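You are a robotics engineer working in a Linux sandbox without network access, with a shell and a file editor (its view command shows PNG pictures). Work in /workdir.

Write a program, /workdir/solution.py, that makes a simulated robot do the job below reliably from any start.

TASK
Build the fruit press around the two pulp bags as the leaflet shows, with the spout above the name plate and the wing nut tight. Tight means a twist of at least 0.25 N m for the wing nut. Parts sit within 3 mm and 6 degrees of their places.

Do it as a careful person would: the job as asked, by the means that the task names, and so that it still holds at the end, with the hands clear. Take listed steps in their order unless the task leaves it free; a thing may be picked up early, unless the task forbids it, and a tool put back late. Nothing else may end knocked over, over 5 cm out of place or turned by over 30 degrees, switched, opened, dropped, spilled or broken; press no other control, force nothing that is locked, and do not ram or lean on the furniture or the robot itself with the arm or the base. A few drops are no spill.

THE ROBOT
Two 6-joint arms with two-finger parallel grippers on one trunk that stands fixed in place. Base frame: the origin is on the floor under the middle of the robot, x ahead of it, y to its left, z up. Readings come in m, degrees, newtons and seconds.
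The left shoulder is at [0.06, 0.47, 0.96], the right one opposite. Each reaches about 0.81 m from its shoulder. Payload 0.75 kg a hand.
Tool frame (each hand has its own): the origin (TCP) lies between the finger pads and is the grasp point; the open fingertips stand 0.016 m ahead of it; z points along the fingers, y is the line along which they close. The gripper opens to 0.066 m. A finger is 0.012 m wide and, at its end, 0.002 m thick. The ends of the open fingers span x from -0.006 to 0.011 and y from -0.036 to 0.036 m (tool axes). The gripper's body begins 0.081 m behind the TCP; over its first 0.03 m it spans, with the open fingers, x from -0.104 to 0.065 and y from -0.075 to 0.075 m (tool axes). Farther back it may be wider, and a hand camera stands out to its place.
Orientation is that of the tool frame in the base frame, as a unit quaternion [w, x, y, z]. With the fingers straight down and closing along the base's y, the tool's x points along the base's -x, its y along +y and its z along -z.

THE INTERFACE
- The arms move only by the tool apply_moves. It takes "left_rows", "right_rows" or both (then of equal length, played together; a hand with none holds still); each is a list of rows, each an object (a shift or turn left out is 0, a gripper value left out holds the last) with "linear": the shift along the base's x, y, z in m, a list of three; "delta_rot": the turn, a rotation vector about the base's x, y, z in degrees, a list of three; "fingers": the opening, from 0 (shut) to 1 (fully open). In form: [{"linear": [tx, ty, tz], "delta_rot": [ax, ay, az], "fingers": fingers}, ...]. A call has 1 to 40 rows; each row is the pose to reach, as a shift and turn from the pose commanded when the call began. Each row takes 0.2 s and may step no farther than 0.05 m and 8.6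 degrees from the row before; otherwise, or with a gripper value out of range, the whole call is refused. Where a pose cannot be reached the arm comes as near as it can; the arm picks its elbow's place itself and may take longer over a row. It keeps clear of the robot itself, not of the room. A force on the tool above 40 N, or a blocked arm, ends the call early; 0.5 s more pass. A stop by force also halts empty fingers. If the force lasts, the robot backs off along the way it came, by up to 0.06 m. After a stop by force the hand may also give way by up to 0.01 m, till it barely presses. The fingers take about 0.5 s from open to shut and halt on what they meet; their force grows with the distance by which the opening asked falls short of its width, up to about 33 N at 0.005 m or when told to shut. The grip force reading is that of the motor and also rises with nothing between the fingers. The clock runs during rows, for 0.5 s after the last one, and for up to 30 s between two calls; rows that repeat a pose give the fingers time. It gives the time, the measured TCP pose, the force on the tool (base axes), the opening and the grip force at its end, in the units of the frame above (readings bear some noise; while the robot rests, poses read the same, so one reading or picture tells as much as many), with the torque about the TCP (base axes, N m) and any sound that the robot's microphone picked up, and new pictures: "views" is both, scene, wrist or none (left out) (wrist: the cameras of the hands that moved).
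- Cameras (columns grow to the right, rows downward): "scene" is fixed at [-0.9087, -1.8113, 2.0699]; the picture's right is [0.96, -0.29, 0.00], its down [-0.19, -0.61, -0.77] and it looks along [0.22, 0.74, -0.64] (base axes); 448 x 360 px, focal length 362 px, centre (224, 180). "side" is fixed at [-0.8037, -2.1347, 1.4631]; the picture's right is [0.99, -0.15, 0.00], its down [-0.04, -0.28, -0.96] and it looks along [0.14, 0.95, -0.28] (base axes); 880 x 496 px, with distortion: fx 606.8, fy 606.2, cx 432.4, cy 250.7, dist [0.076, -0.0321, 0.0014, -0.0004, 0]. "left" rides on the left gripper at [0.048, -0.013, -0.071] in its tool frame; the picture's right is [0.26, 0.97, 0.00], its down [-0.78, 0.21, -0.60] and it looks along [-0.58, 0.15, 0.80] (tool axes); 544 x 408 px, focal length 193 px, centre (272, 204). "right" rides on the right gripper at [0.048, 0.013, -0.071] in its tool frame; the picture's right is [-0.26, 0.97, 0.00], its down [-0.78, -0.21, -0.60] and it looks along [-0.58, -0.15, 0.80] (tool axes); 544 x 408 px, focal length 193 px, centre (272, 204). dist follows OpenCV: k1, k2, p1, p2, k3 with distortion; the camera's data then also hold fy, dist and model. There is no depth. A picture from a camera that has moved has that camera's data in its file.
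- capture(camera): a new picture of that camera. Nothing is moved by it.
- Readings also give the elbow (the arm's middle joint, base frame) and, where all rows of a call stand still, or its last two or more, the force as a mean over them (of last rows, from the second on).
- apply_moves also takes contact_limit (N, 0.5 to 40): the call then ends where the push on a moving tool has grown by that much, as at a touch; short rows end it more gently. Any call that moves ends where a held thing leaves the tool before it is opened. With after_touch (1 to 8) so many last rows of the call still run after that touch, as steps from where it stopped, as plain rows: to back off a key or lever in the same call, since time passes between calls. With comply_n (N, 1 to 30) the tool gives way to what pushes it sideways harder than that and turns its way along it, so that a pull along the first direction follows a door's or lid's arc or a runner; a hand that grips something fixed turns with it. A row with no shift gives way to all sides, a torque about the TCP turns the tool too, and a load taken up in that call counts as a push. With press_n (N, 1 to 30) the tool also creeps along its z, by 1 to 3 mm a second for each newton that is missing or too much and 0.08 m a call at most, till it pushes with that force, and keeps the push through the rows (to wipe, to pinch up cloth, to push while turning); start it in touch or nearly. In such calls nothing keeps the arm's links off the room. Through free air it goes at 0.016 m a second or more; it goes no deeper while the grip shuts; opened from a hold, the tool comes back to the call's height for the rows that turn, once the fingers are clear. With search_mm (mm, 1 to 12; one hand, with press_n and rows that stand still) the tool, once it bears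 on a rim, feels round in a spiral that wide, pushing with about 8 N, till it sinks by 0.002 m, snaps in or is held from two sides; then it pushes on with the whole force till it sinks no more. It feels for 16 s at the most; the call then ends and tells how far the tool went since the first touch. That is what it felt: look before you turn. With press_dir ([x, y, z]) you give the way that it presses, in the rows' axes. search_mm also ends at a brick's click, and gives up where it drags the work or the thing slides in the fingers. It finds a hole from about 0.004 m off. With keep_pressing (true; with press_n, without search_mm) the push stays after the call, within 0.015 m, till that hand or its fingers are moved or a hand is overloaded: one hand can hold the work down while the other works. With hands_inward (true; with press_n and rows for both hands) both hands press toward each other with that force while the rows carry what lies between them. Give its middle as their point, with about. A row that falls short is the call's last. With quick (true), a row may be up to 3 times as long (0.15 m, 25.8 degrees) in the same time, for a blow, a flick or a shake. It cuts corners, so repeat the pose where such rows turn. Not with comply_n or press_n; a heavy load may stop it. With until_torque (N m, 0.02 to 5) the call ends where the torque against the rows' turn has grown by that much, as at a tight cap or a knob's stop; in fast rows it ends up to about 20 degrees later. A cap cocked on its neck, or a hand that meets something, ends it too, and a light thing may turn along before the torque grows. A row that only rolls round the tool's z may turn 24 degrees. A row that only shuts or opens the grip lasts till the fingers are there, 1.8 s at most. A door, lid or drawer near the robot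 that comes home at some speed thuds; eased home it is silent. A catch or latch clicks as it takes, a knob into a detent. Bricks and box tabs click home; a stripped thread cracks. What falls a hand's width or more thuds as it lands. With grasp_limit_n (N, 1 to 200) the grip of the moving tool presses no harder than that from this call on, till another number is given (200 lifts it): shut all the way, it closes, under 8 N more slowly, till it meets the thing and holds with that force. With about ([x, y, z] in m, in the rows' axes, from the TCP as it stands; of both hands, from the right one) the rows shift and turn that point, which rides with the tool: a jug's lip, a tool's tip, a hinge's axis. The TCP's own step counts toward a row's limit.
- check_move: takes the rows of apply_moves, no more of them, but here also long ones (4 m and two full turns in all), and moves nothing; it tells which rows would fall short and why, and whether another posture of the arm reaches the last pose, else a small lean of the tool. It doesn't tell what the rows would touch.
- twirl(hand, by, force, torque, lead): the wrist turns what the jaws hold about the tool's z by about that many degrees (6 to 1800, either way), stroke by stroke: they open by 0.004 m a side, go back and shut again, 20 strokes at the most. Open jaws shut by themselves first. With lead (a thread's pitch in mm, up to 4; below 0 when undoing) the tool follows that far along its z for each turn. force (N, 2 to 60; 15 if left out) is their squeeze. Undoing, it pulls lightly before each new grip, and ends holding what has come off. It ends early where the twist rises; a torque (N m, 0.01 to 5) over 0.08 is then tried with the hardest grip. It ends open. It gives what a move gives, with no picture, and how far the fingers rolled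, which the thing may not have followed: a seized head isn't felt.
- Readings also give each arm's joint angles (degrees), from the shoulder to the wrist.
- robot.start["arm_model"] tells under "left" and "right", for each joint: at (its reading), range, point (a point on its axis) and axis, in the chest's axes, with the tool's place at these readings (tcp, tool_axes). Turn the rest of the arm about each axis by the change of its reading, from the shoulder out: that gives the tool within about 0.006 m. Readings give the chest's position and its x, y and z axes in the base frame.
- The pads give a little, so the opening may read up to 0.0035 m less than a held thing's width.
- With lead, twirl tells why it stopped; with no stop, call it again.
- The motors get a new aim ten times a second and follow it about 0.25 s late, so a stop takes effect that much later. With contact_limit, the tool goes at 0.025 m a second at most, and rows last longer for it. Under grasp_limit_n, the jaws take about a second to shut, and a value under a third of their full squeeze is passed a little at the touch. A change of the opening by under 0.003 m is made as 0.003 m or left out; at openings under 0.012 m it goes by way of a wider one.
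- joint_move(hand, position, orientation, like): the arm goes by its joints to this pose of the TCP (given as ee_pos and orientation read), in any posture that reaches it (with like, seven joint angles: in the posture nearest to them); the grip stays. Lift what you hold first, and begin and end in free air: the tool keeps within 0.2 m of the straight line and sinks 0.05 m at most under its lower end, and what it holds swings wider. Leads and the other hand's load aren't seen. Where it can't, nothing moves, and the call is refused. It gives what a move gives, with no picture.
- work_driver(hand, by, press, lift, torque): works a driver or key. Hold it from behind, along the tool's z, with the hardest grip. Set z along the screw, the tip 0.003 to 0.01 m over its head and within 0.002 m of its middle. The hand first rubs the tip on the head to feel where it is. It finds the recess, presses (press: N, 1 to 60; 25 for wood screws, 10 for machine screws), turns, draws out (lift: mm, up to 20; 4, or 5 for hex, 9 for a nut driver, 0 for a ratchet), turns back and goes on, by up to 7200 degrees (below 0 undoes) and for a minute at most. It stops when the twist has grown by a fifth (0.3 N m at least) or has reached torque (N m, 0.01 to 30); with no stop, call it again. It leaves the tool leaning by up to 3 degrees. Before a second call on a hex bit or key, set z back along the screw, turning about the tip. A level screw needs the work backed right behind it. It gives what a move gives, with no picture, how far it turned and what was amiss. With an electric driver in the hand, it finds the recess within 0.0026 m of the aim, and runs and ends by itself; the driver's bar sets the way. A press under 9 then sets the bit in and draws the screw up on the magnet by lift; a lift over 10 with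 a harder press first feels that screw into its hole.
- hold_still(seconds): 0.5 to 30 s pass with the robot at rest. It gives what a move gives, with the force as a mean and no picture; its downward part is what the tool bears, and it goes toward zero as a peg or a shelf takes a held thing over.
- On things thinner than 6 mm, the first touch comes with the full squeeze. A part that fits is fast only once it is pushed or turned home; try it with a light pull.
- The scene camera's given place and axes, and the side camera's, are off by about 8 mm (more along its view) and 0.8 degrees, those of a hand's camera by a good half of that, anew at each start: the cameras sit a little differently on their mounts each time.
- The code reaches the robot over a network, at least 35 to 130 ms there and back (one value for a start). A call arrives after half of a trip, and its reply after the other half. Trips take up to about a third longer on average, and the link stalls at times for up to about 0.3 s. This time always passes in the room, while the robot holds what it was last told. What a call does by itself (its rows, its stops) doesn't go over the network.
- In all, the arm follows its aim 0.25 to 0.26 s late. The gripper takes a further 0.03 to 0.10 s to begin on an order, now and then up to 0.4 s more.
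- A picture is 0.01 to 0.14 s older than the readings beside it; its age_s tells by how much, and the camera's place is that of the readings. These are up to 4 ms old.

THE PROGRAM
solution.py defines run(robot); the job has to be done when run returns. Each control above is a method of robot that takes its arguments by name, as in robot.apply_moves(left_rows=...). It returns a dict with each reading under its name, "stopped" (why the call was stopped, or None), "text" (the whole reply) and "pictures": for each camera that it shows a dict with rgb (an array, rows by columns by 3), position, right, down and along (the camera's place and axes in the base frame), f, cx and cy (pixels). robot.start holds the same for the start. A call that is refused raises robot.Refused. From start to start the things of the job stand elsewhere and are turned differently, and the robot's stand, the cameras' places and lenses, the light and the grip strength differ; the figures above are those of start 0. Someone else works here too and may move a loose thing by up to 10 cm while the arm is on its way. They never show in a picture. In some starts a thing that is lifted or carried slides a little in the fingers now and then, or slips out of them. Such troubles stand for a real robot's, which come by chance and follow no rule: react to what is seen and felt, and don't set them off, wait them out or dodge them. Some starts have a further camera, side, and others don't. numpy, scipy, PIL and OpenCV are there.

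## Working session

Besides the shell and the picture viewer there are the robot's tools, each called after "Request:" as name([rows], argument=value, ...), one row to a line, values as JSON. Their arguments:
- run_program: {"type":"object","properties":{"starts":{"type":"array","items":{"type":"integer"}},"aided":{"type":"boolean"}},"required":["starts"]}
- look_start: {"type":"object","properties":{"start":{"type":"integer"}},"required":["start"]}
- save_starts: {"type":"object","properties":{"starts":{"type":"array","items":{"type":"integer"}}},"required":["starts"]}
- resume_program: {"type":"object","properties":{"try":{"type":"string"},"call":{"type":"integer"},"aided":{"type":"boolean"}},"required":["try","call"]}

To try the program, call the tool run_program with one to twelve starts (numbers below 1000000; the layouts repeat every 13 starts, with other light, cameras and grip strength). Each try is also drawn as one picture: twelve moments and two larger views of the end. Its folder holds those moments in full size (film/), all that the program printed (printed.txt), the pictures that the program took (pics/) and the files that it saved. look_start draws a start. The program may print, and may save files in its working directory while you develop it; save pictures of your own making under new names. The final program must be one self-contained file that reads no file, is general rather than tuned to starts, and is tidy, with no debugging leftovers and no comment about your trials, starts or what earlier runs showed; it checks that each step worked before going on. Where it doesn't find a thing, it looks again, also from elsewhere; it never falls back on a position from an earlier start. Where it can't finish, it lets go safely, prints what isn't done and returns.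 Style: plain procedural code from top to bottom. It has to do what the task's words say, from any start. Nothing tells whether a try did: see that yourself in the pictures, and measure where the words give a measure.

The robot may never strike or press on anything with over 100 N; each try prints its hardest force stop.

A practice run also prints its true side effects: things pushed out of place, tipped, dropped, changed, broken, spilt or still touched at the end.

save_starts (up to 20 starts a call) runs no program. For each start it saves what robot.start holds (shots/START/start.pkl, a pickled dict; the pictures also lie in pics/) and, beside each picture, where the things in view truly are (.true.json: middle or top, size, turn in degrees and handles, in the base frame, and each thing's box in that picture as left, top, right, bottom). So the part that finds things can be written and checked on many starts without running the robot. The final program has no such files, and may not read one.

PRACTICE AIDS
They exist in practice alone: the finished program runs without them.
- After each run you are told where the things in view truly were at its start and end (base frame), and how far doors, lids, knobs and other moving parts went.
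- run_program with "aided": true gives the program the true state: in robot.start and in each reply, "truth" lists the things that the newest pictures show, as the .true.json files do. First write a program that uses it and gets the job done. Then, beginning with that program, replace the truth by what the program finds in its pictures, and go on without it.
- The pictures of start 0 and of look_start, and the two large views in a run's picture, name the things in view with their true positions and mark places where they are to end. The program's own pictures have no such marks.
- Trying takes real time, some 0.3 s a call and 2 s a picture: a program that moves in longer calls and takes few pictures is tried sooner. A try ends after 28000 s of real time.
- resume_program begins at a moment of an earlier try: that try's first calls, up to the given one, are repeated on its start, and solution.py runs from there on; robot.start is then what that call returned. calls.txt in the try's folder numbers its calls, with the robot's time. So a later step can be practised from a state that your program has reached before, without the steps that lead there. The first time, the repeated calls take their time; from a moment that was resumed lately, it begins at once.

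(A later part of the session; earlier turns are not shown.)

View /workdir/pics/a.png

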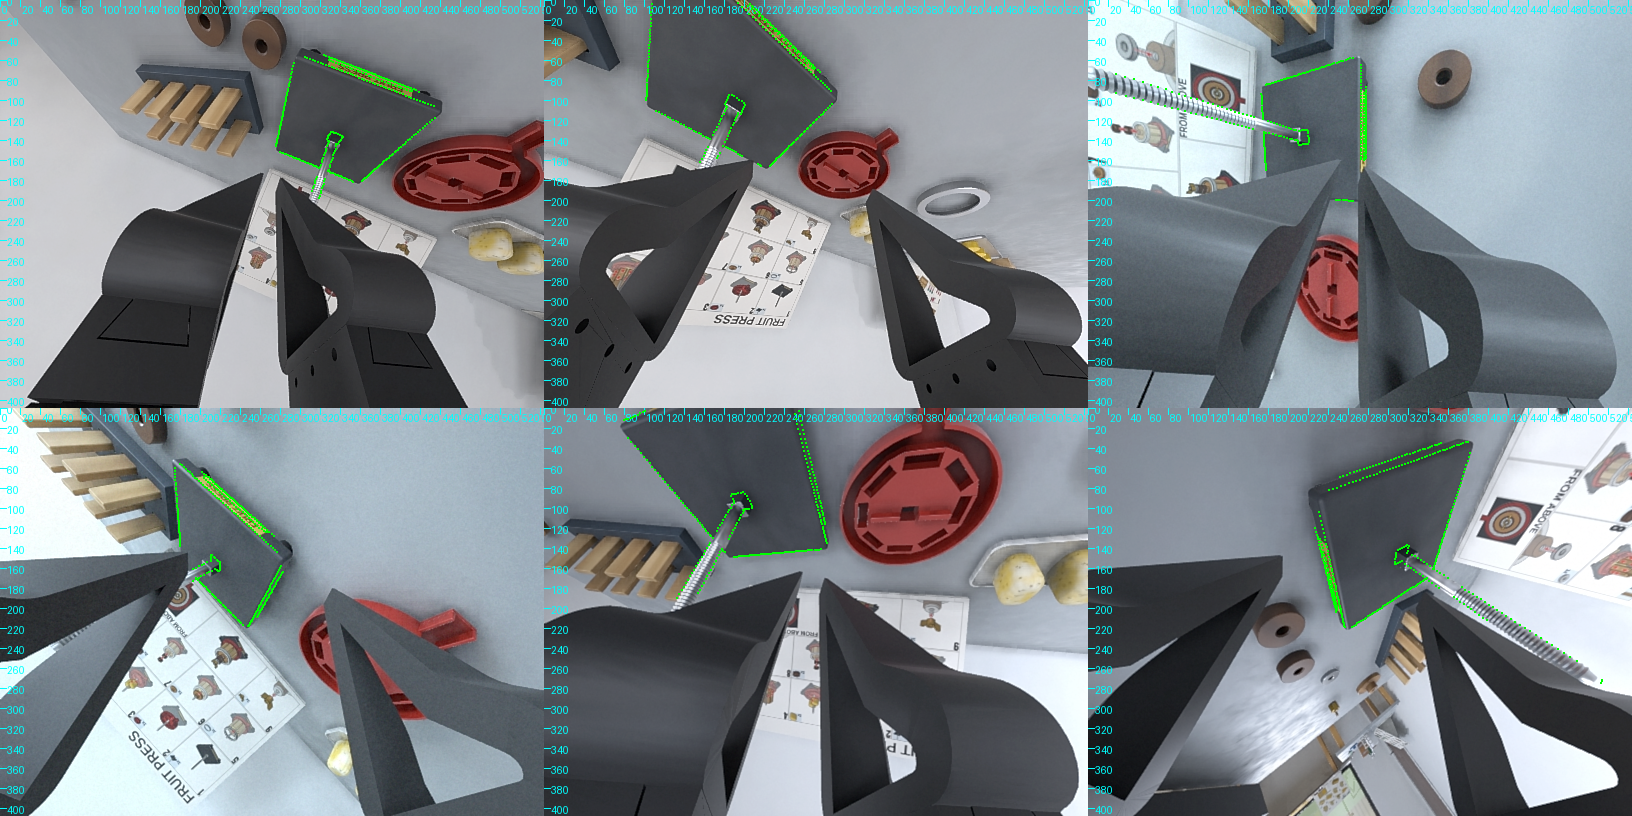

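```bash
cd /workdir; ls; ls dev runs; cat dev/vis.py
```

```text
dev
pics
runs
shots
solution.py
start0
dev:
ba0.py
c1.pkl
c1.py
c2.py
c3.pkl
c3.py
e1.py
e2.py
e3.py
e4.py
e5.py
geo.py
lib0.py
m_base.py
m_pan.py
mont.py
pan_cams.pkl
vis.py
zoom.py

runs:
002_start1
003_start1
004_start1
005_start1
006_start0
006_start3
006_start5
006_start8
import numpy as np, cv2, pickle
from scipy.spatial.transform import Rotation
from scipy.spatial import ConvexHull
np.set_printoptions(precision=3,suppress=True,linewidth=170)
MM=0.001
def turn(v): return Rotation.from_rotvec(v,degrees=True).as_matrix()
def rz(a): return turn([0,0,a])
def ry(a): return turn([0,a,0])
def frame(p=(0,0,0),R=None):
    T=np.eye(4);T[:3,3]=p
    if R is not None: T[:3,:3]=R
    return T
def inv(T): return frame(-T[:3,:3].T@T[:3,3],T[:3,:3].T)
def apply(T,X): return np.asarray(X)@T[:3,:3].T+T[:3,3]
def nudge(T,v): return frame(T[:3,3]+v[:3],turn(v[3:])@T[:3,:3])
def gap(A,B): return np.r_[A[:3,3]-B[:3,3],Rotation.from_matrix(A[:3,:3]@B[:3,:3].T).as_rotvec(degrees=True)]
# all lengths in mm
ANY,BRIGHT,WARM=0,1,2
COUNT=dict(on=False,i=0,n=[])
def line(a,b,side=(0,0,0),kind=ANY,step=3.0,n=None):
    a,b=np.array(a,float),np.array(b,float);L=np.linalg.norm(b-a);n=n or max(2,int(L/step+.37))
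    if COUNT['on']:
        if COUNT['i']>=len(COUNT['n']): COUNT['n'].append(n)
        n=COUNT['n'][COUNT['i']];COUNT['i']+=1
    s=(np.arange(n)[:,None]+.7)/(n+.4)
    return np.c_[a+s*(b-a),np.tile(np.r_[(b-a)/L,side,kind],(n,1))]
def circle(r,z,out=0,kind=ANY,n=48,a0=0,a1=360):
    a=np.radians(a0+(a1-a0)*(np.arange(n)+.5)/n);c,s,o=np.cos(a),np.sin(a),np.zeros(n)
    return np.c_[r*c,r*s,o+z,-s,c,o,out*c,out*s,o,o+kind]
def oblong(x0,x1,y0,y1,z,out=0,kind=ANY,step=3.0):
    return np.vstack([line((x0,y0,z),(x1,y0,z),(0,-out,0),kind,step),line((x0,y1,z),(x1,y1,z),(0,out,0),kind,step),
                      line((x0,y0,z),(x0,y1,z),(-out,0,0),kind,step),line((x1,y0,z),(x1,y1,z),(out,0,0),kind,step)])
def moved(E,T): return np.c_[apply(T,E[:,:3]),E[:,3:6]@T[:3,:3].T,E[:,6:9]@T[:3,:3].T,E[:,9]]
def hull(P): return np.unique(ConvexHull(P).equations.round(6),axis=0)
def block(x0,x1,y0,y1,z0,z1): return np.array([[-1,0,0,x0],[1,0,0,-x1],[0,-1,0,y0],[0,1,0,-y1],[0,0,-1,z0],[0,0,1,-z1]],float)
def drum(r,z0,z1,n=24):
    a=np.arange(n)*2*np.pi/n
    return np.vstack([np.c_[np.cos(a),np.sin(a),0*a,0*a-r*np.cos(np.pi/n)],[[0,0,-1,z0],[0,0,1,-z1]]])
def ring(r0,r1,z0,z1,n=20):
    return [hull([(r*np.cos(a),r*np.sin(a),z) for a in (k*2*np.pi/n,(k+1)*2*np.pi/n) for r in (r0/np.cos(np.pi/n),r1) for z in (z0,z1)]) for k in range(n)]
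def hidden(X,eye,bodies,slack=0.3):
    out=np.zeros(len(X),bool)
    for solids,T in bodies:
        P=apply(inv(T),X);e=apply(inv(T),eye)
        for H in solids:
            a=P@H[:,:3].T+H[:,3]+slack;b=H[:,:3]@e+H[:,3]+slack
            t=a/np.where(np.abs(a-b)<1e-9,1e-9,a-b)
            enter=np.where(a>0,np.where(b>0,2,t),0).max(1);leave=np.where((a<=0)&(b>0),t,1).min(1)
            out|=enter<leave
    return out
def view_of(p):
    R=Rotation.from_matrix(np.c_[p['right'],p['down'],p['along']]).as_matrix()
    return dict(rgb=p['rgb'],img=np.asarray(p['rgb'],np.float32),f=p['f'],c=np.array([p['cx'],p['cy']])-.5,cam=frame(np.array(p['position'])*1000,R))
def project(view,X,cam=None):
    Y=apply(inv(view['cam'] if cam is None else cam),X)
    return view['c']+view['f']*Y[...,:2]/np.maximum(Y[...,2:],1)
def outline(model,T,eye):
    E=[model['edges']];e=apply(inv(T),eye);d=np.hypot(e[0],e[1])
    for r,z0,z1,kind,n in model.get('rods',()):
        if d>r*1.05:
            for s in (-1,1):
                a=np.arctan2(e[1],e[0])+s*np.arccos(r/d);c,s=np.cos(a),np.sin(a)
                E.append(line((r*c,r*s,z0),(r*c,r*s,z1),(-c,-s,0),kind,n=n))
    return np.vstack(E)
def seen(view,model,T,bodies=()):
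    eye=view['cam'][:3,3];E=outline(model,T,eye);W=moved(E,T)
    u=project(view,W[:,:3]);t=project(view,W[:,:3]+W[:,3:6]*.1)-u;s=project(view,W[:,:3]+W[:,6:9]*.1)-u
    n=np.c_[t[:,1],-t[:,0]];n/=np.linalg.norm(n,axis=1)[:,None]+1e-12
    n*=np.where((n*s).sum(1)<0,-1,1)[:,None]
    h,w=view['img'].shape[:2]
    ok=(u[:,0]>3)&(u[:,0]<w-4)&(u[:,1]>3)&(u[:,1]<h-4)&(apply(inv(view['cam']),W[:,:3])[:,2]>5)
    ok[ok]=~hidden(W[ok,:3],eye,[(model['solids'],T),*bodies])
    if 'mask' in view: ok[ok]=~view['mask'][u[ok,1].round().astype(int),u[ok,0].round().astype(int)]
    return E[ok],u[ok],n[ok],np.flatnonzero(ok)
def responses(view,u,n,kind,reach):
    s=np.arange(-reach-1,reach+1.01,.5)
    prof=0
    for k in (-1,0,1):
        g=(u[:,None]+s[:,None]*n[:,None]+k*np.c_[-n[:,1],n[:,0]][:,None]).astype(np.float32)
        prof=prof+cv2.remap(view['img'],g[...,0],g[...,1],cv2.INTER_CUBIC,borderMode=cv2.BORDER_REPLICATE)/3
    d=(prof[:,3:-1]-prof[:,1:-3])+.5*(prof[:,4:]-prof[:,:-4])
    d/=prof.mean((1,2))[:,None,None]+30
    r=np.select([kind[:,None]==BRIGHT,kind[:,None]==WARM],[d@[.6,.3,.1],d@[1,-.2,-.8]],np.sqrt((d*d).mean(2)))
    return s[2:-2],r
def match(view,model,T,bodies=(),reach=4,floor=.04):
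    E,u,n,idx=seen(view,model,T,bodies)
    if len(E)==0: return E,n,np.zeros(0),np.zeros(0),idx
    s,r=responses(view,u,n,E[:,9],reach)
    a,b,c=r[:,:-2],r[:,1:-1],r[:,2:]
    peak=(b>a)&(b>=c)&(b>floor)
    score=np.where(peak,np.sqrt(np.abs(b))*np.exp(-.5*(s[1:-1]/(.7*reach))**2),0)
    k=score.argmax(1);i=np.arange(len(k));a,b,c=a[i,k],b[i,k],c[i,k]
    off=s[1:-1][k]+.25*(a-c)/np.minimum(a-2*b+c,-1e-9)
    w=np.where(score[i,k]>0,np.clip(b/.15,0,1),0)
    return E,n,(u*n).sum(1)+np.where(w>0,off,0),w,idx
def draw(view,items,box=None,sc=3,gamma=.8):
    from PIL import Image,ImageDraw
    pts=[seen(view,m,T,b)[1] for m,T,b in items];U=np.vstack(pts)
    if box is None: box=(max(0,int(U[:,0].min())-12),max(0,int(U[:,1].min())-12),min(544,int(U[:,0].max())+12),min(408,int(U[:,1].max())+12))
    from zoom import zoom
    im=zoom(view['rgb'],box,sc,gamma);d=ImageDraw.Draw(im)
    for P,col in zip(pts,['lime','cyan','yellow','magenta','white']*9):
        for x,y in (P+.5-box[:2])*sc: d.rectangle([x-1,y-1,x,y],fill=col)
    return im
def shape_fit(make,par,free,shots,reaches=(6,4,3,2,2),prior=(10,3),ffree=False,verbose=True):
    """shots: list of [view,T(object),bodies]; frees object pose per shot"""
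    make0=make;COUNT['n']=[]
    def make(**k):
        COUNT['on']=True;COUNT['i']=0;m=make0(**k);COUNT['on']=False;return m
    par=dict(par);T0=[s[1].copy() for s in shots];v=np.zeros((len(shots),6));nf=len(free);fs=0
    f0=[s[0]['f'] for s in shots]
    sig=np.r_[[prior[0]]*3,[prior[1]]*3] if len(prior)==2 else np.array(prior)
    for reach in reaches:
        m=make(**par);M=[match(s[0],m,s[1],s[2],reach) for s in shots]
        def one(m,i,vi,fs):
            E,n,c,w,idx=M[i];T=nudge(T0[i],vi);vw=dict(shots[i][0],f=f0[i]+fs)
            X=outline(m,T,vw['cam'][:3,3])[idx,:3]
            return np.r_[((project(vw,apply(T,X))*n).sum(1)-c)*np.sqrt(w),vi/sig*.3]
        for it in range(4):
            m=make(**par);ms=[make(**dict(par,**{k:par[k]+1e-3})) for k in free]
            N=nf+1+6*len(shots);A=np.zeros((N,N));B=np.zeros(N);rs=[]
            for i in range(len(shots)):
                r=one(m,i,v[i],fs);rs.append(r[:-6][M[i][3]>0])
                J=np.array([one(mm,i,v[i],fs)-r for mm in ms]+[one(m,i,v[i],fs+1e-3)-r]+[one(m,i,v[i]+e*1e-3,fs)-r for e in np.eye(6)]).T/1e-3
                W=1/(1+(r/(.2*reach))**2);W[-6:]=1;ix=np.r_[:nf+1,nf+1+6*i:nf+7+6*i]
                A[np.ix_(ix,ix)]+=J.T@(J*W[:,None]);B[ix]+=J.T@(W*r)
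            A[nf,nf]+=0 if ffree else 1e12;A[:nf,:nf]+=np.eye(nf)*.3
            d=-np.linalg.solve(A,B)
            for k,e in zip(free,d): par[k]+=e
            fs+=d[nf];v+=d[nf+1:].reshape(-1,6)
        for s,T,vi,f in zip(shots,T0,v,f0): s[1]=nudge(T,vi);s[0]['f']=f+fs
    if verbose:
        sd=np.sqrt(np.diag(np.linalg.inv(A)))*.4
        print(' '.join(f'{k}={par[k]:.2f}({e:.2f})' for k,e in zip(free,sd)),'df',round(fs,2),'med',np.round([np.median(np.abs(r)) for r in rs],2))
    return par
def dark_mask(view):
    g=cv2.GaussianBlur(view['img'],(0,0),1);m=((g.max(2)-g.min(2)<12)&(g.max(2)<95)).astype(np.uint8)
    m[:135]=0;m=cv2.morphologyEx(m,cv2.MORPH_OPEN,np.ones((9,9)))
    return cv2.dilate(m,np.ones((9,9)))>0
def defaults(f):
    import inspect
    return {k:v.default for k,v in inspect.signature(f).parameters.items()}
def pose_rows(view,T,X,n):
    """derivative of the picture offsets along n by the pose's shift and turn"""
    W=apply(T,X);Y=apply(inv(view['cam']),W)
    g=np.c_[n,-(n*Y[:,:2]).sum(1)/Y[:,2]]*view['f']/Y[:,2:]@view['cam'][:3,:3].T
    return np.c_[g,np.cross(W-T[:3,3],g)*np.pi/180]
def refine(view,model,T,T0,sigma,bodies=(),reaches=(5,3,2,1.5)):
    P=np.diag(1/np.square(np.array(sigma,float)))
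    for reach in reaches:
        E,n,c,w,_=match(view,model,T,bodies,reach)
        if len(E)<8: return T,0,P,0
        for it in range(3):
            r=(project(view,apply(T,E[:,:3]))*n).sum(1)-c;J=pose_rows(view,T,E[:,:3],n)
            k=w/(1+(r/(.25*reach))**2);A=J.T@(J*k[:,None])
            T=nudge(T,-np.linalg.solve(A+P,J.T@(k*r)+P@gap(T,T0)))
    return T,(w*np.exp(-(r/.7)**2)).sum()/(len(E)+10),A,len(E)
def slopes(view,blur):
    key=('slopes',blur)
    if key not in view:
        g=cv2.GaussianBlur(view['img'],(0,0),.8);m=cv2.GaussianBlur(g,(0,0),3).mean(2,keepdims=True)+30
        gx,gy=cv2.Sobel(g,-1,1,0)/4/m,cv2.Sobel(g,-1,0,1)/4/m;out=[]
        for a in np.arange(12)*np.pi/6:
            d=gx*np.float32(np.cos(a))+gy*np.float32(np.sin(a));x=gy*np.float32(np.cos(a))-gx*np.float32(np.sin(a));row=[]
            for k in (None,[.6,.3,.1],[1,-.2,-.8]):
                r=np.sqrt((d*d).mean(2))-np.sqrt((x*x).mean(2)) if k is None else d@np.float32(k)-np.abs(x@np.float32(k))
                row.append(np.clip(r/.12,0,1))
            r=cv2.dilate(np.dstack(row),np.ones((blur|1,blur|1)))
            out.append(cv2.GaussianBlur(r,(0,0),blur/2))
        view[key]=np.array(out)
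    return view[key]
def search(view,model,T0,sigma,bodies=(),count=3000,keep=4):
    E,u,n,_=seen(view,model,T0,bodies)
    if len(E)<8: return T0,0,None,0
    k=max(1,len(E)//120);E,n=E[::k],n[::k];b=np.round(np.arctan2(n[:,1],n[:,0])*6/np.pi).astype(int)%12
    X=E[:,:3]@T0[:3,:3].T;rng=np.random.default_rng(0);sigma=np.array(sigma,float)
    V=rng.normal(size=(count,6))*sigma;V[0]=0
    for blur,spread in ((7,.3),(5,.12),(3,0)):
        W=np.einsum('hij,nj->hni',turn(V[:,3:]),X)+(T0[:3,3]+V[:,:3])[:,None]
        U=np.clip(project(view,W).round().astype(int),0,np.array(view['img'].shape[1::-1])-1)
        sc=slopes(view,blur)[b,U[...,1],U[...,0],E[:,9].astype(int)].mean(1)-.002*((V/sigma)**2).sum(1)
        V=V[np.argsort(-sc)]
        if spread: V=np.repeat(V[:30],40,0)+rng.normal(size=(1200,6))*sigma*spread
    return max((refine(view,model,nudge(T0,v),T0,sigma,bodies) for v in V[:keep*3:3]),key=lambda o:o[1])
def truth_pose(e,name,i=0):
    t=[t for t in e['r']['truth'] if t['name']==name][i];c=np.array(t['centre'])*1000;c[2]=t['foot_top_z'][0]*1000
    if name in('juice pan','press base'):
        R=rz(t['yaw']-90);return frame(c-R@[11.5*(name=='juice pan'),0,0],R)
    return frame(c,rz(t['yaw']))
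SIDE={'left':-1,'right':1}
def chain(h,q):
    s=SIDE[h];A=rz(s*q[0]);B=A@ry(q[1]+q[2]);C=B@rz(s*q[3]);R=C@ry(q[4])@rz(s*q[5])
    sh=np.array([60,-470*s,960.]);el=sh+305.86*(A@ry(q[1]+11.227))[:,2];wr=el+300*B[:,2]
    return frame(wr+199.7*R[:,2],R),np.array([sh,sh,el,wr,wr,wr]),np.array([[0,0,s],A[:,1],A[:,1],s*B[:,2],C[:,1],s*R[:,2]])
def joints(r,h): return np.array(r[h+'_joint angles'])[[0,1,3,4,5,6]]
def tool(r,h):
    q=r[h+'_orientation'];return frame(np.array(r[h+'_ee_pos'])*1000,Rotation.from_quat(q[1:]+q[:1]).as_matrix())
def grav(h,q):
    T,P,A=chain(h,q)
    ms=[(.79,P[1]+.68*(P[2]-P[1]),2),(.32,P[2]+.35*(P[3]-P[2]),3),(.41,P[2]+.83*(P[3]-P[2]),4),(.115,P[3]+47*T[:3,2],5),(.6,P[3]+100*T[:3,2]-12*T[:3,0],6)]
    return np.array([sum(np.cross(c-P[j],[0,0,-9.81*m])@A[j]/1000 for m,c,k in ms if j<k) for j in range(6)])
def ik(h,T):
    s=SIDE[h];R=T[:3,:3];w=T[:3,3]-199.7*R[:,2]-[60,-470*s,960];d=np.linalg.norm(w);L1,L2=305.86,300
    if d>L1+L2: return None
    a=np.degrees(np.arctan2(w[1],w[0]));e=np.arccos((d*d-L1*L1-L2*L2)/(2*L1*L2))
    up=np.arctan2(np.hypot(w[0],w[1]),w[2])-np.arctan2(L2*np.sin(e),L1+L2*np.cos(e))
    q1=np.degrees(up)-11.227;q2=np.degrees(e)+11.227
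    M=(rz(a)@ry(q1+q2)).T@R
    return np.array([s*a,q1,q2,s*np.degrees(np.arctan2(M[1,2],M[0,2])),np.degrees(np.arccos(np.clip(M[2,2],-1,1))),s*np.degrees(np.arctan2(M[2,1],-M[2,0]))])
def nominal(h):
    s=SIDE[h];r=np.array([-s*.2562,.9666,0]);a=np.array([-.577,-s*.153,.8025]);return frame([48,13*s,-71],Rotation.from_matrix(np.c_[r,np.cross(a,r),a]).as_matrix())
def qof(e):
    h=e['cam'];T=tool(e['after'],h);T[:3,3]=(T[:3,3]+2*tool(e['last'],h)[:3,3])/3;T[:3,:3]=view_of(e['pic'])['cam'][:3,:3]@nominal(h)[:3,:3].T
    return ik(h,T)
def finger_parts(op):
    out=[]
    for s in (-1,1):
        for P in ([(9,0,16.5),(-3,0,16.5),(9,2,16.5),(-3,2,16.5),(19,6,-37),(19,26,-36),(-17,6,-37),(-17,26,-36)],
                  [(x,d,z) for x,z in ((19,-37),(25,-43),(27,-50),(25,-56),(19,-59),(-23,-59),(-23,-52),(-17,-37)) for d in (6-(z+37)*.12,28)],
                  [(x,d,z) for x in (-21,19) for d in (8.5,28) for z in (-59,-81)]):
            out.append(np.array(P,float)*[1,s,1]+[0,s*op/2,0])
    return out
def hand_mask(view,M,op,grow=7):
    m=np.zeros(view['img'].shape[:2],np.uint8)
    for P in finger_parts(op):
        cv2.fillConvexPoly(m,cv2.convexHull(project(view,P,M).clip(-9999,9999).round().astype(np.int32)),1)
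    return cv2.dilate(m,np.ones((grow,grow)))>0
def true_view(e,cal):
    v=view_of(e['pic']);v['tool']=chain(e['cam'],qof(e)+cal[0])[0];v['cam']=v['tool']@cal[1]
    v['mask']=hand_mask(v,cal[1],e['after'][e['cam']+'_opening']*1000);return v
def load(s): return pickle.load(open(f'/workdir/runs/006_start{s}/log.pkl','rb'))
```

```bash
cd /workdir; cat dev/lib0.py; cat dev/e5.py; cat dev/m_pan.py; cat dev/m_base.py; cat dev/c3.py; cat dev/zoom.py; cat dev/mont.py
```

```text
import numpy as np, pickle, time
from scipy.spatial.transform import Rotation as Ro
np.set_printoptions(precision=4,suppress=True,linewidth=160)
DOWN=np.diag([-1.,1,-1])
S={}
LOG=[]
def quat(q): return Ro.from_quat(list(q[1:])+[q[0]]).as_matrix()
def rot(v): return Ro.from_rotvec(v,degrees=True).as_matrix()
def init(robot):
    S['robot']=robot;S['r']=robot.start
    for h in ('left','right'):
        S[h]=[np.array(robot.start[h+'_ee_pos']),quat(robot.start[h+'_orientation'])]
def go(h,p=None,R=None,f=None,step=0.03,hold=0,**kw):
    p0,R0=S[h]
    p=p0 if p is None else np.array(p,float);R=R0 if R is None else R
    dv=Ro.from_matrix(R@R0.T).as_rotvec(degrees=True)
    n=int(max(1,np.ceil(np.linalg.norm(p-p0)/step),np.ceil(np.linalg.norm(dv)/7)))
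    rows=[{'linear':list(map(float,(p-p0)*min(i,n)/n)),'delta_rot':list(map(float,dv*min(i,n)/n))} for i in range(1,n+1+hold)]
    if f is not None:
        for r in rows: r['fingers']=f
    r=S['robot'].apply_moves(**{h+'_rows':rows},**kw)
    S[h]=[p,R];S['r']=r
    e=np.array(r[h+'_ee_pos'])-p
    print(h,p,'err',e*1000,Ro.from_matrix(quat(r[h+'_orientation'])@R.T).as_rotvec(degrees=True),'F',r[h+'_force'],r[h+'_ft_torque'],'op',r[h+'_opening'],r[h+'_finger_force'],r['stopped'],r[h+'_joint angles'],'t',r['time'])
    return r
def snap(h,name=''):
    r=S['robot'].capture(camera=h)
    LOG.append(dict(name=name,cam=h,pic=r['pictures'][h],r={k:v for k,v in r.items() if k!='pictures'},last={k:v for k,v in S['r'].items() if k!='pictures'},cmd={a:(S[a][0].copy(),S[a][1].copy()) for a in ('left','right')}))
    return r
def dump():
    pickle.dump(LOG,open('log.pkl','wb'))
SIDE={'left':-1,'right':1}
L1,L2,L3,BEND=0.30586,0.3,0.1997,11.227
LO=np.array([-175,-104,2,-175,-105,-175.]);HI=np.array([175,70,178,175,126,175.])
def rz(a): return rot([0,0,a])
def ry(a): return rot([0,a,0])
def shoulder(h): return np.array([.06,-.47*SIDE[h],.96])
def fk(h,q):
    s=SIDE[h];A=rz(s*q[0]);B=A@ry(q[1]+q[2]);R=B@rz(s*q[3])@ry(q[4])@rz(s*q[5])
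    return shoulder(h)+L1*(A@ry(q[1]+BEND))[:,2]+L2*B[:,2]+L3*R[:,2],R
def ik(h,p,R):
    s=SIDE[h];w=np.array(p)-L3*R[:,2]-shoulder(h);d=np.linalg.norm(w)
    if d>L1+L2: return None
    a=np.degrees(np.arctan2(w[1],w[0]));e=np.arccos((d*d-L1*L1-L2*L2)/(2*L1*L2))
    up=np.arctan2(np.hypot(w[0],w[1]),w[2])-np.arctan2(L2*np.sin(e),L1+L2*np.cos(e))
    q1=np.degrees(up)-BEND;q2=np.degrees(e)+BEND
    M=(rz(a)@ry(q1+q2)).T@R
    k=1 if M[0,2]>=0 else -1
    return np.array([s*a,q1,q2,s*np.degrees(np.arctan2(k*M[1,2],k*M[0,2])),k*np.degrees(np.arccos(np.clip(M[2,2],-1,1))),s*np.degrees(np.arctan2(k*M[2,1],-k*M[2,0]))])
def pose(head,tilt,roll=0): return rz(head)@ry(-tilt)@DOWN@rz(roll)
def head(h,p): 
    d=np.array(p)[:2]-shoulder(h)[:2];return np.degrees(np.arctan2(d[1],d[0]))
def g(h,p,tilt=0,roll=0,hd=None,**kw):
    R=pose(head(h,p) if hd is None else hd,tilt,roll)
    q=ik(h,p,R)
    if q is None or (q<LO).any() or (q>HI).any() or q[2]<20: print('UNREACH',h,p,tilt,roll,q);return None
    if 'robot' not in S: return
    return go(h,p,R,**kw)
def mount(h):
    s=SIDE[h];r=np.array([-s*.2562,.9666,0]);a=np.array([-.577,-s*.153,.8025]);return np.array([.048,.013*s,-.071]),np.c_[r,np.cross(a,r),a]
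def okpath(h,p,R,sp):
    p0,R0=S[h];dv=Ro.from_matrix(R@R0.T).as_rotvec(degrees=True);last=None
    for t in np.linspace(0,1,25):
        P=p0+(p-p0)*t;Q=rot(dv*t)@R0;q=ik(h,P,Q)
        if q is None or (q<LO+5).any() or (q>HI-5).any() or q[2]<25 or q[4]<18 or abs(q[3])>70: return False
        if last is not None and abs(q-last).max()>40: return False
        last=q
        pts=np.array([[0,.036,.016],[0,-.036,.016],[0,0,0],[-.104,0,-.081],[.065,0,-.06],[0,.075,-.06],[0,-.075,-.06]])@Q.T+P
        if t>.2 and ((pts[:,2]<.86)&(pts[:,0]>.5)&(pts[:,1]<sp[1])).any(): return False
        if pts[:,2].min()<(.825 if h=='left' else .805): return False
        if ((np.linalg.norm(pts[:,:2]-sp[:2],axis=1)<.06)&(pts[:,2]<.985)).any(): return False
    return True
def run(robot):
    init(robot);rng=np.random.default_rng(1)
    T={}
    for t in robot.start['truth']: T.setdefault(t['name'],[]).append(np.array(t['centre']))
    sp=T['press base'][0];base=np.r_[sp[:2],.78];rack=np.mean(T['basket stave'],0)
    jobs=[('left',T['juice pan'][0],'pan')]*22+[('left',base,'base')]*4+[('left',T['basket hoop'][0],'hoop')]*4+[('left',np.mean(T['pulp bag'],0),'bags')]*3
    jobs+=[('right',base,'base')]*12+[('right',rack,'rack')]*10+[('right',T['pressing plate'][0],'plate')]*4+[('right',x,'spacer') for x in T['spacer block']]*2
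    for i,(h,X,name) in enumerate(jobs):
        if i==33: g('left',[.35,.35,1.0],0)
        for k in range(3000):
            R=rz(head(h,X))@rot([rng.uniform(-25,25),-rng.uniform(-20,45),0])@DOWN@rz(rng.uniform(-150,150))
            c,C=mount(h);d=C@[rng.uniform(-.4,.4),rng.uniform(-.65,-.3),1];d/=np.linalg.norm(d)
            p=X-R@(c+d*rng.uniform(.13,.25 if name!='base' else .3))
            if okpath(h,p,R,sp): break
        else: print('none',name);continue
        go(h,p,R,f=[1,1,.7,1,.4,1,.15,1][i%8],hold=2);r=snap(h,name);LOG[-1]['after']={k:v for k,v in robot.hold_still(seconds=.5).items() if k!='pictures'}
    dump()
from vis import *
from zoom import tile
def pan(ri=43.6,ro=54.65,w=15.55,hp=16,sq=8.5,R=75,Ri=72.45,hr=21,owr=58,rb0=9.6,rb1=39.7,rbw=2.5,rbh=25.6,sl=98,sw=10.6,sh=12):
    slot=np.vstack([oblong(ri,ro,-w,w,hp,1,BRIGHT),line((owr,-w,hp),(owr,w,hp),(-1,0,0),BRIGHT)])
    E=[moved(slot,frame(R=rz(45*k))) for k in range(8)]+[oblong(-sq,sq,-sq,sq,hp,1,BRIGHT),circle(R,hr,-1,ANY,90,8,352),circle(Ri,hr,1,BRIGHT,90,8,352),circle(R,0,-1,WARM,60,10,350)]
    for s in (-1,1):
        E+=[line((76,s*sw,sh),(sl,s*sw,sh),(0,-s,0),WARM),oblong(-rbw,rbw,s*rb0,s*rb1,rbh)]
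    return dict(edges=np.vstack(E),solids=[drum(R,0,4),drum(57,0,hp),block(-rbw,rbw,rb0,rb1,0,rbh),block(-rbw,rbw,-rb1,-rb0,0,rbh)]+RIM)
RIM=ring(72,75,0,19.8,24)
if __name__=='__main__':
    cams=pickle.load(open('pan_cams.pkl','rb'));R0=rz(-175);T=frame(np.array([482,125,756])-R0@[11.5,0,0],R0)
    shots=[[view_of(p),T.copy(),[]] for p in cams]
    for s in shots: s[0]['mask']=dark_mask(s[0])
    import inspect
    par={k:v.default for k,v in inspect.signature(pan).parameters.items()}
    par=shape_fit(pan,par,[k for k in par if k not in('R','sl','sw','sh')],shots,(3,2,2,1.5),ffree=True)
    tile([draw(s[0],[(pan(**par),s[1],[])]) for s in shots[1:3]],2,'../pics/a.png')
from vis import *
from zoom import tile
def base(a=79.2,zt=21,zb=7,pw=42,p0=8.5,p1=19.5,px=80.3,k=7.8,kz=36,r=6,r2=5.5,top=202,tr=4):
    E=[moved(np.vstack([line((a,-72,zt),(a,72,zt)),line((a,-55,zb),(a,55,zb))]),frame(R=rz(90*i))) for i in range(4)]
    E+=[line((px,-pw,p0),(px,pw,p0),(0,0,1),WARM),line((px,-pw,p1),(px,pw,p1),(0,0,-1),WARM),line((px,-pw,p0),(px,-pw,p1),(0,1,0),WARM),line((px,pw,p0),(px,pw,p1),(0,-1,0),WARM),oblong(-k,k,-k,k,kz),circle(tr,top,n=12)]
    return dict(edges=np.vstack(E),solids=[block(-a,a,-a,a,zb,zt),block(-k,k,-k,k,0,kz),drum(5,0,top-5),drum(tr,0,top)],rods=[(r,40,90,ANY,12),(r2,100,190,ANY,25)])
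if __name__=='__main__':
    CAL=pickle.load(open('c3.pkl','rb'));shots=[]
    for s in (0,3,5,8):
        for e in load(s):
            if e['cam']=='left' and e['name']=='base':
                v=true_view(e,CAL[s]);T=truth_pose(e,'press base');shots.append([v,T,[]])
    par=defaults(base)
    par=shape_fit(base,par,list(par),shots,(5,4,3,2,2),prior=(1,.3))
    tile([draw(s[0],[(base(**par),s[1],[])],(0,0,544,408),1) for s in shots[0:12:2]],3,'../pics/a.png')
from vis import *
from scipy.optimize import least_squares
out=pickle.load(open('c1.pkl','rb'));CAL={}
for s in (0,3,5,8):
    lg=pickle.load(open(f'../runs/006_start{s}/log.pkl','rb'));D=[]
    ms=[inv(tool(e['after'],'left'))@view_of(e['pic'])['cam'] for e in lg[:33]]
    M0=nudge(ms[0],np.mean([gap(m,ms[0]) for m in ms],0));print('mount noise',np.std([gap(m,M0) for m in ms],0))
    for i,e in enumerate(lg):
        if (s,i) in out and out[s,i][1]>.65: D.append((joints(e['after'],'left'),view_of(e['pic'])['cam'],out[s,i][0]))
    for use in (0,1):
      def res(x):
        r=[]
        for q,c0,c1 in D:
            c=chain('left',q+x[:6])[0]@nudge(inv(chain('left',q)[0])@c0 if use else M0,x[6:12])
            P=truth_pose(lg[0],'juice pan')
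            r.append(gap(nudge(P,np.r_[x[12:14],0,0,0,x[14]])@inv(P)@c1,c)*[2,2,2,6,6,6])
        return np.r_[np.ravel(r),x/[2,2,2,4,2,4,5,5,5,.3,.3,.3,.3,.3,.3]]
      o=least_squares(res,np.zeros(15));print(s,o.x,(o.fun[:-15].reshape(-1,6)/[2,2,2,6,6,6]).std(0))
    CAL[s]=o.x[:6],nudge(M0,o.x[6:12])
pickle.dump(CAL,open('c3.pkl','wb'))
v=dict(cam=CAL[0][1],f=192.6,c=np.array([272,204.]))
obs={'tipF':[(626,60),(991,148),(790,902),(843,918)],'tipB':[(627,101),(967,187),None,(827,962)],'apex':[(578,148),(1008,238),None,(846,1010)],'knee':[(390,206),(1213,358),(730,1075),(952,1115)],
'kneeO':[None,(1345,374),None,(1120,1134)],'root':[(106,436),(1388,598),(650,1307),(1039,1357)],'rootO':[None,(1585,620),(306,1268),(1281,1385)],'rootB':[(298,661),(1108,721),None,(867,1507)],'inB':[(329,611),(1098,679),None,(862,1461)],'inK':[(366,322),(1188,451),None,None],
'h1':[(109,557),(1344,675),None,(1004,1446)],'h2':[(192,631),(1238,715),None,(937,1494)],'h3':[(250,683),(1157,745),None,(889,1531)],'end':[None,None,(85,1578),None]}
for k,o in obs.items():
    def res(x): return np.concatenate([project(v,np.array([x[0],sg*(op/2+x[1]),x[2]]))-[u[0]/3,140+(u[1]-y0)/3] for u,(sg,op,y0) in zip(o,[(-1,66,0),(1,66,0),(-1,9.2,804),(1,9.2,804)]) if u])
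    r=least_squares(res,[5,0,-20.]);print(k,r.x,np.abs(r.fun).max().round(2))
for u,y0,yy in (((1418,520),0,33),((1390,430),0,33),((1320,388),0,33),((1046,660),0,33),((1070,708),0,33),((1530,803),0,33),((1130,803),0,33),((1341,540),0,33)):
    d=v['cam'][:3,:3]@np.r_[(np.array([u[0]/3,140+u[1]/3])-v['c'])/192.6,1];o=v['cam'][:3,3];print(u,o+d*(yy-o[1])/d[1])
import sys,numpy as np
from PIL import Image, ImageDraw
def zoom(f,box,sc,gamma=1,grid=20):
    im=Image.open(f).convert('RGB') if isinstance(f,str) else Image.fromarray(f)
    a=(np.asarray(im)/255.)**gamma*255;im=Image.fromarray(a.astype('uint8')).crop(box)
    im=im.resize((im.size[0]*sc,im.size[1]*sc),Image.BICUBIC);d=ImageDraw.Draw(im)
    if grid:
      for x in range(-(-box[0]//grid)*grid,box[2],grid): d.line([((x-box[0])*sc,0),((x-box[0])*sc,6)],fill='cyan');d.text(((x-box[0])*sc+2,4),str(x),fill='cyan')
      for y in range(-(-box[1]//grid)*grid,box[3],grid): d.line([(0,(y-box[1])*sc),(6,(y-box[1])*sc)],fill='cyan');d.text((7,(y-box[1])*sc-4),str(y),fill='cyan')
    return im
def tile(ims,cols,out):
    w=max(i.size[0] for i in ims);h=max(i.size[1] for i in ims)
    M=Image.new('RGB',(w*cols,h*((len(ims)+cols-1)//cols)))
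    for i,im in enumerate(ims): M.paste(im,((i%cols)*w,(i//cols)*h))
    M.save(out)
if __name__=='__main__':
    zoom(sys.argv[1],tuple(map(int,sys.argv[2].split(','))),int(sys.argv[3]),float(sys.argv[4])).save('/workdir/pics/a.png')
import sys
from PIL import Image, ImageDraw
out=sys.argv[1];cols=int(sys.argv[2]);sc=float(sys.argv[3]);fs=sys.argv[4:]
ims=[Image.open(f).convert('RGB') for f in fs]
w=int(max(i.size[0] for i in ims)*sc);h=int(max(i.size[1] for i in ims)*sc)
M=Image.new('RGB',(w*cols,h*((len(ims)+cols-1)//cols)))
for i,(im,f) in enumerate(zip(ims,fs)):
    im=im.resize((int(im.size[0]*sc),int(im.size[1]*sc)),Image.LANCZOS)
    ImageDraw.Draw(im).text((3,3),f.split('/')[-1],fill=(255,255,0))
    M.paste(im,((i%cols)*w,(i//cols)*h))
M.save(out)
```

```bash
cd /workdir; ls start0/pics pics shots/0 shots/0/pics runs/002_start1 runs/002_start1/pics runs/003_start1/pics; cd dev; sed -i 's/def base(a=79.2,zt=21,zb=7,pw=42,p0=8.5,p1=19.5,px=80.3,k=7.8,kz=36/def base(a=79.8,zt=29,zb=12,pw=45,p0=14,p1=26,px=80.3,k=7.8,kz=44/' m_base.py; python m_base.py
```

```text
pics:
a.png
b.png
m_left.png
m_right.png
m_scene.png
m_side.png

runs/002_start1:
calls.txt
film
film.png
log.pkl
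pics
printed.txt
solution.py

runs/002_start1/pics:
000_left.json
000_left.png
000_right.json
000_right.png
000_scene.json
000_scene.png
000_side.json
000_side.png
003_left.json
003_left.png
005_left.json
005_left.png
008_left.json
008_left.png
010_left.json
010_left.png
012_left.json
012_left.png
014_left.json
014_left.png
017_left.json
017_left.png
019_left.json
019_left.png
023_left.json
023_left.png
025_left.json
025_left.png
027_left.json
027_left.png
029_left.json
029_left.png
032_left.json
032_left.png
034_right.json
034_right.png
036_right.json
036_right.png
039_right.json
039_right.png
042_right.json
042_right.png
045_right.json
045_right.png
047_right.json
047_right.png
049_right.json
049_right.png
051_right.json
051_right.png
054_right.json
054_right.png

runs/003_start1/pics:
000_left.json
000_left.png
000_right.json
000_right.png
000_scene.json
000_scene.png
000_side.json
000_side.png
003_right.json
003_right.png
006_right.json
006_right.png
011_left.json
011_left.png
013_left.json
013_left.png
015_left.json
015_left.png
017_left.json
017_left.png
020_left.json
020_left.png
022_left.json
022_left.png
024_left.json
024_left.png
027_left.json
027_left.png
029_left.json
029_left.png
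031_left.json
031_left.png
037_right.json
037_right.png
039_right.json
039_right.png
041_right.json
041_right.png
045_right.json
045_right.png
050_right.json
050_right.png
053_right.json
053_right.png
055_right.json
055_right.png
065_right.json
065_right.png

shots/0:
pics
start.pkl

shots/0/pics:
000_left.json
000_left.png
000_left.true.json
000_right.json
000_right.png
000_right.true.json
000_scene.json
000_scene.png
000_scene.true.json
000_side.json
000_side.png
000_side.true.json

start0/pics:
000_left.json
000_left.png
000_right.json
000_right.png
000_scene.json
000_scene.png
000_side.json
000_side.png
a=79.76(0.11) zt=28.22(0.26) zb=14.16(0.28) pw=45.52(0.10) p0=14.28(0.29) p1=29.08(0.28) px=79.99(0.12) k=8.26(0.04) kz=47.62(0.26) r=5.75(0.03) r2=5.26(0.03) top=201.59(0.26) tr=4.01(0.15) df -0.0 med [0.1  0.12 0.12 0.12 0.19 0.32 0.23 0.28 0.1  0.12 0.11 0.12 0.07 0.41 0.19 0.24]
```

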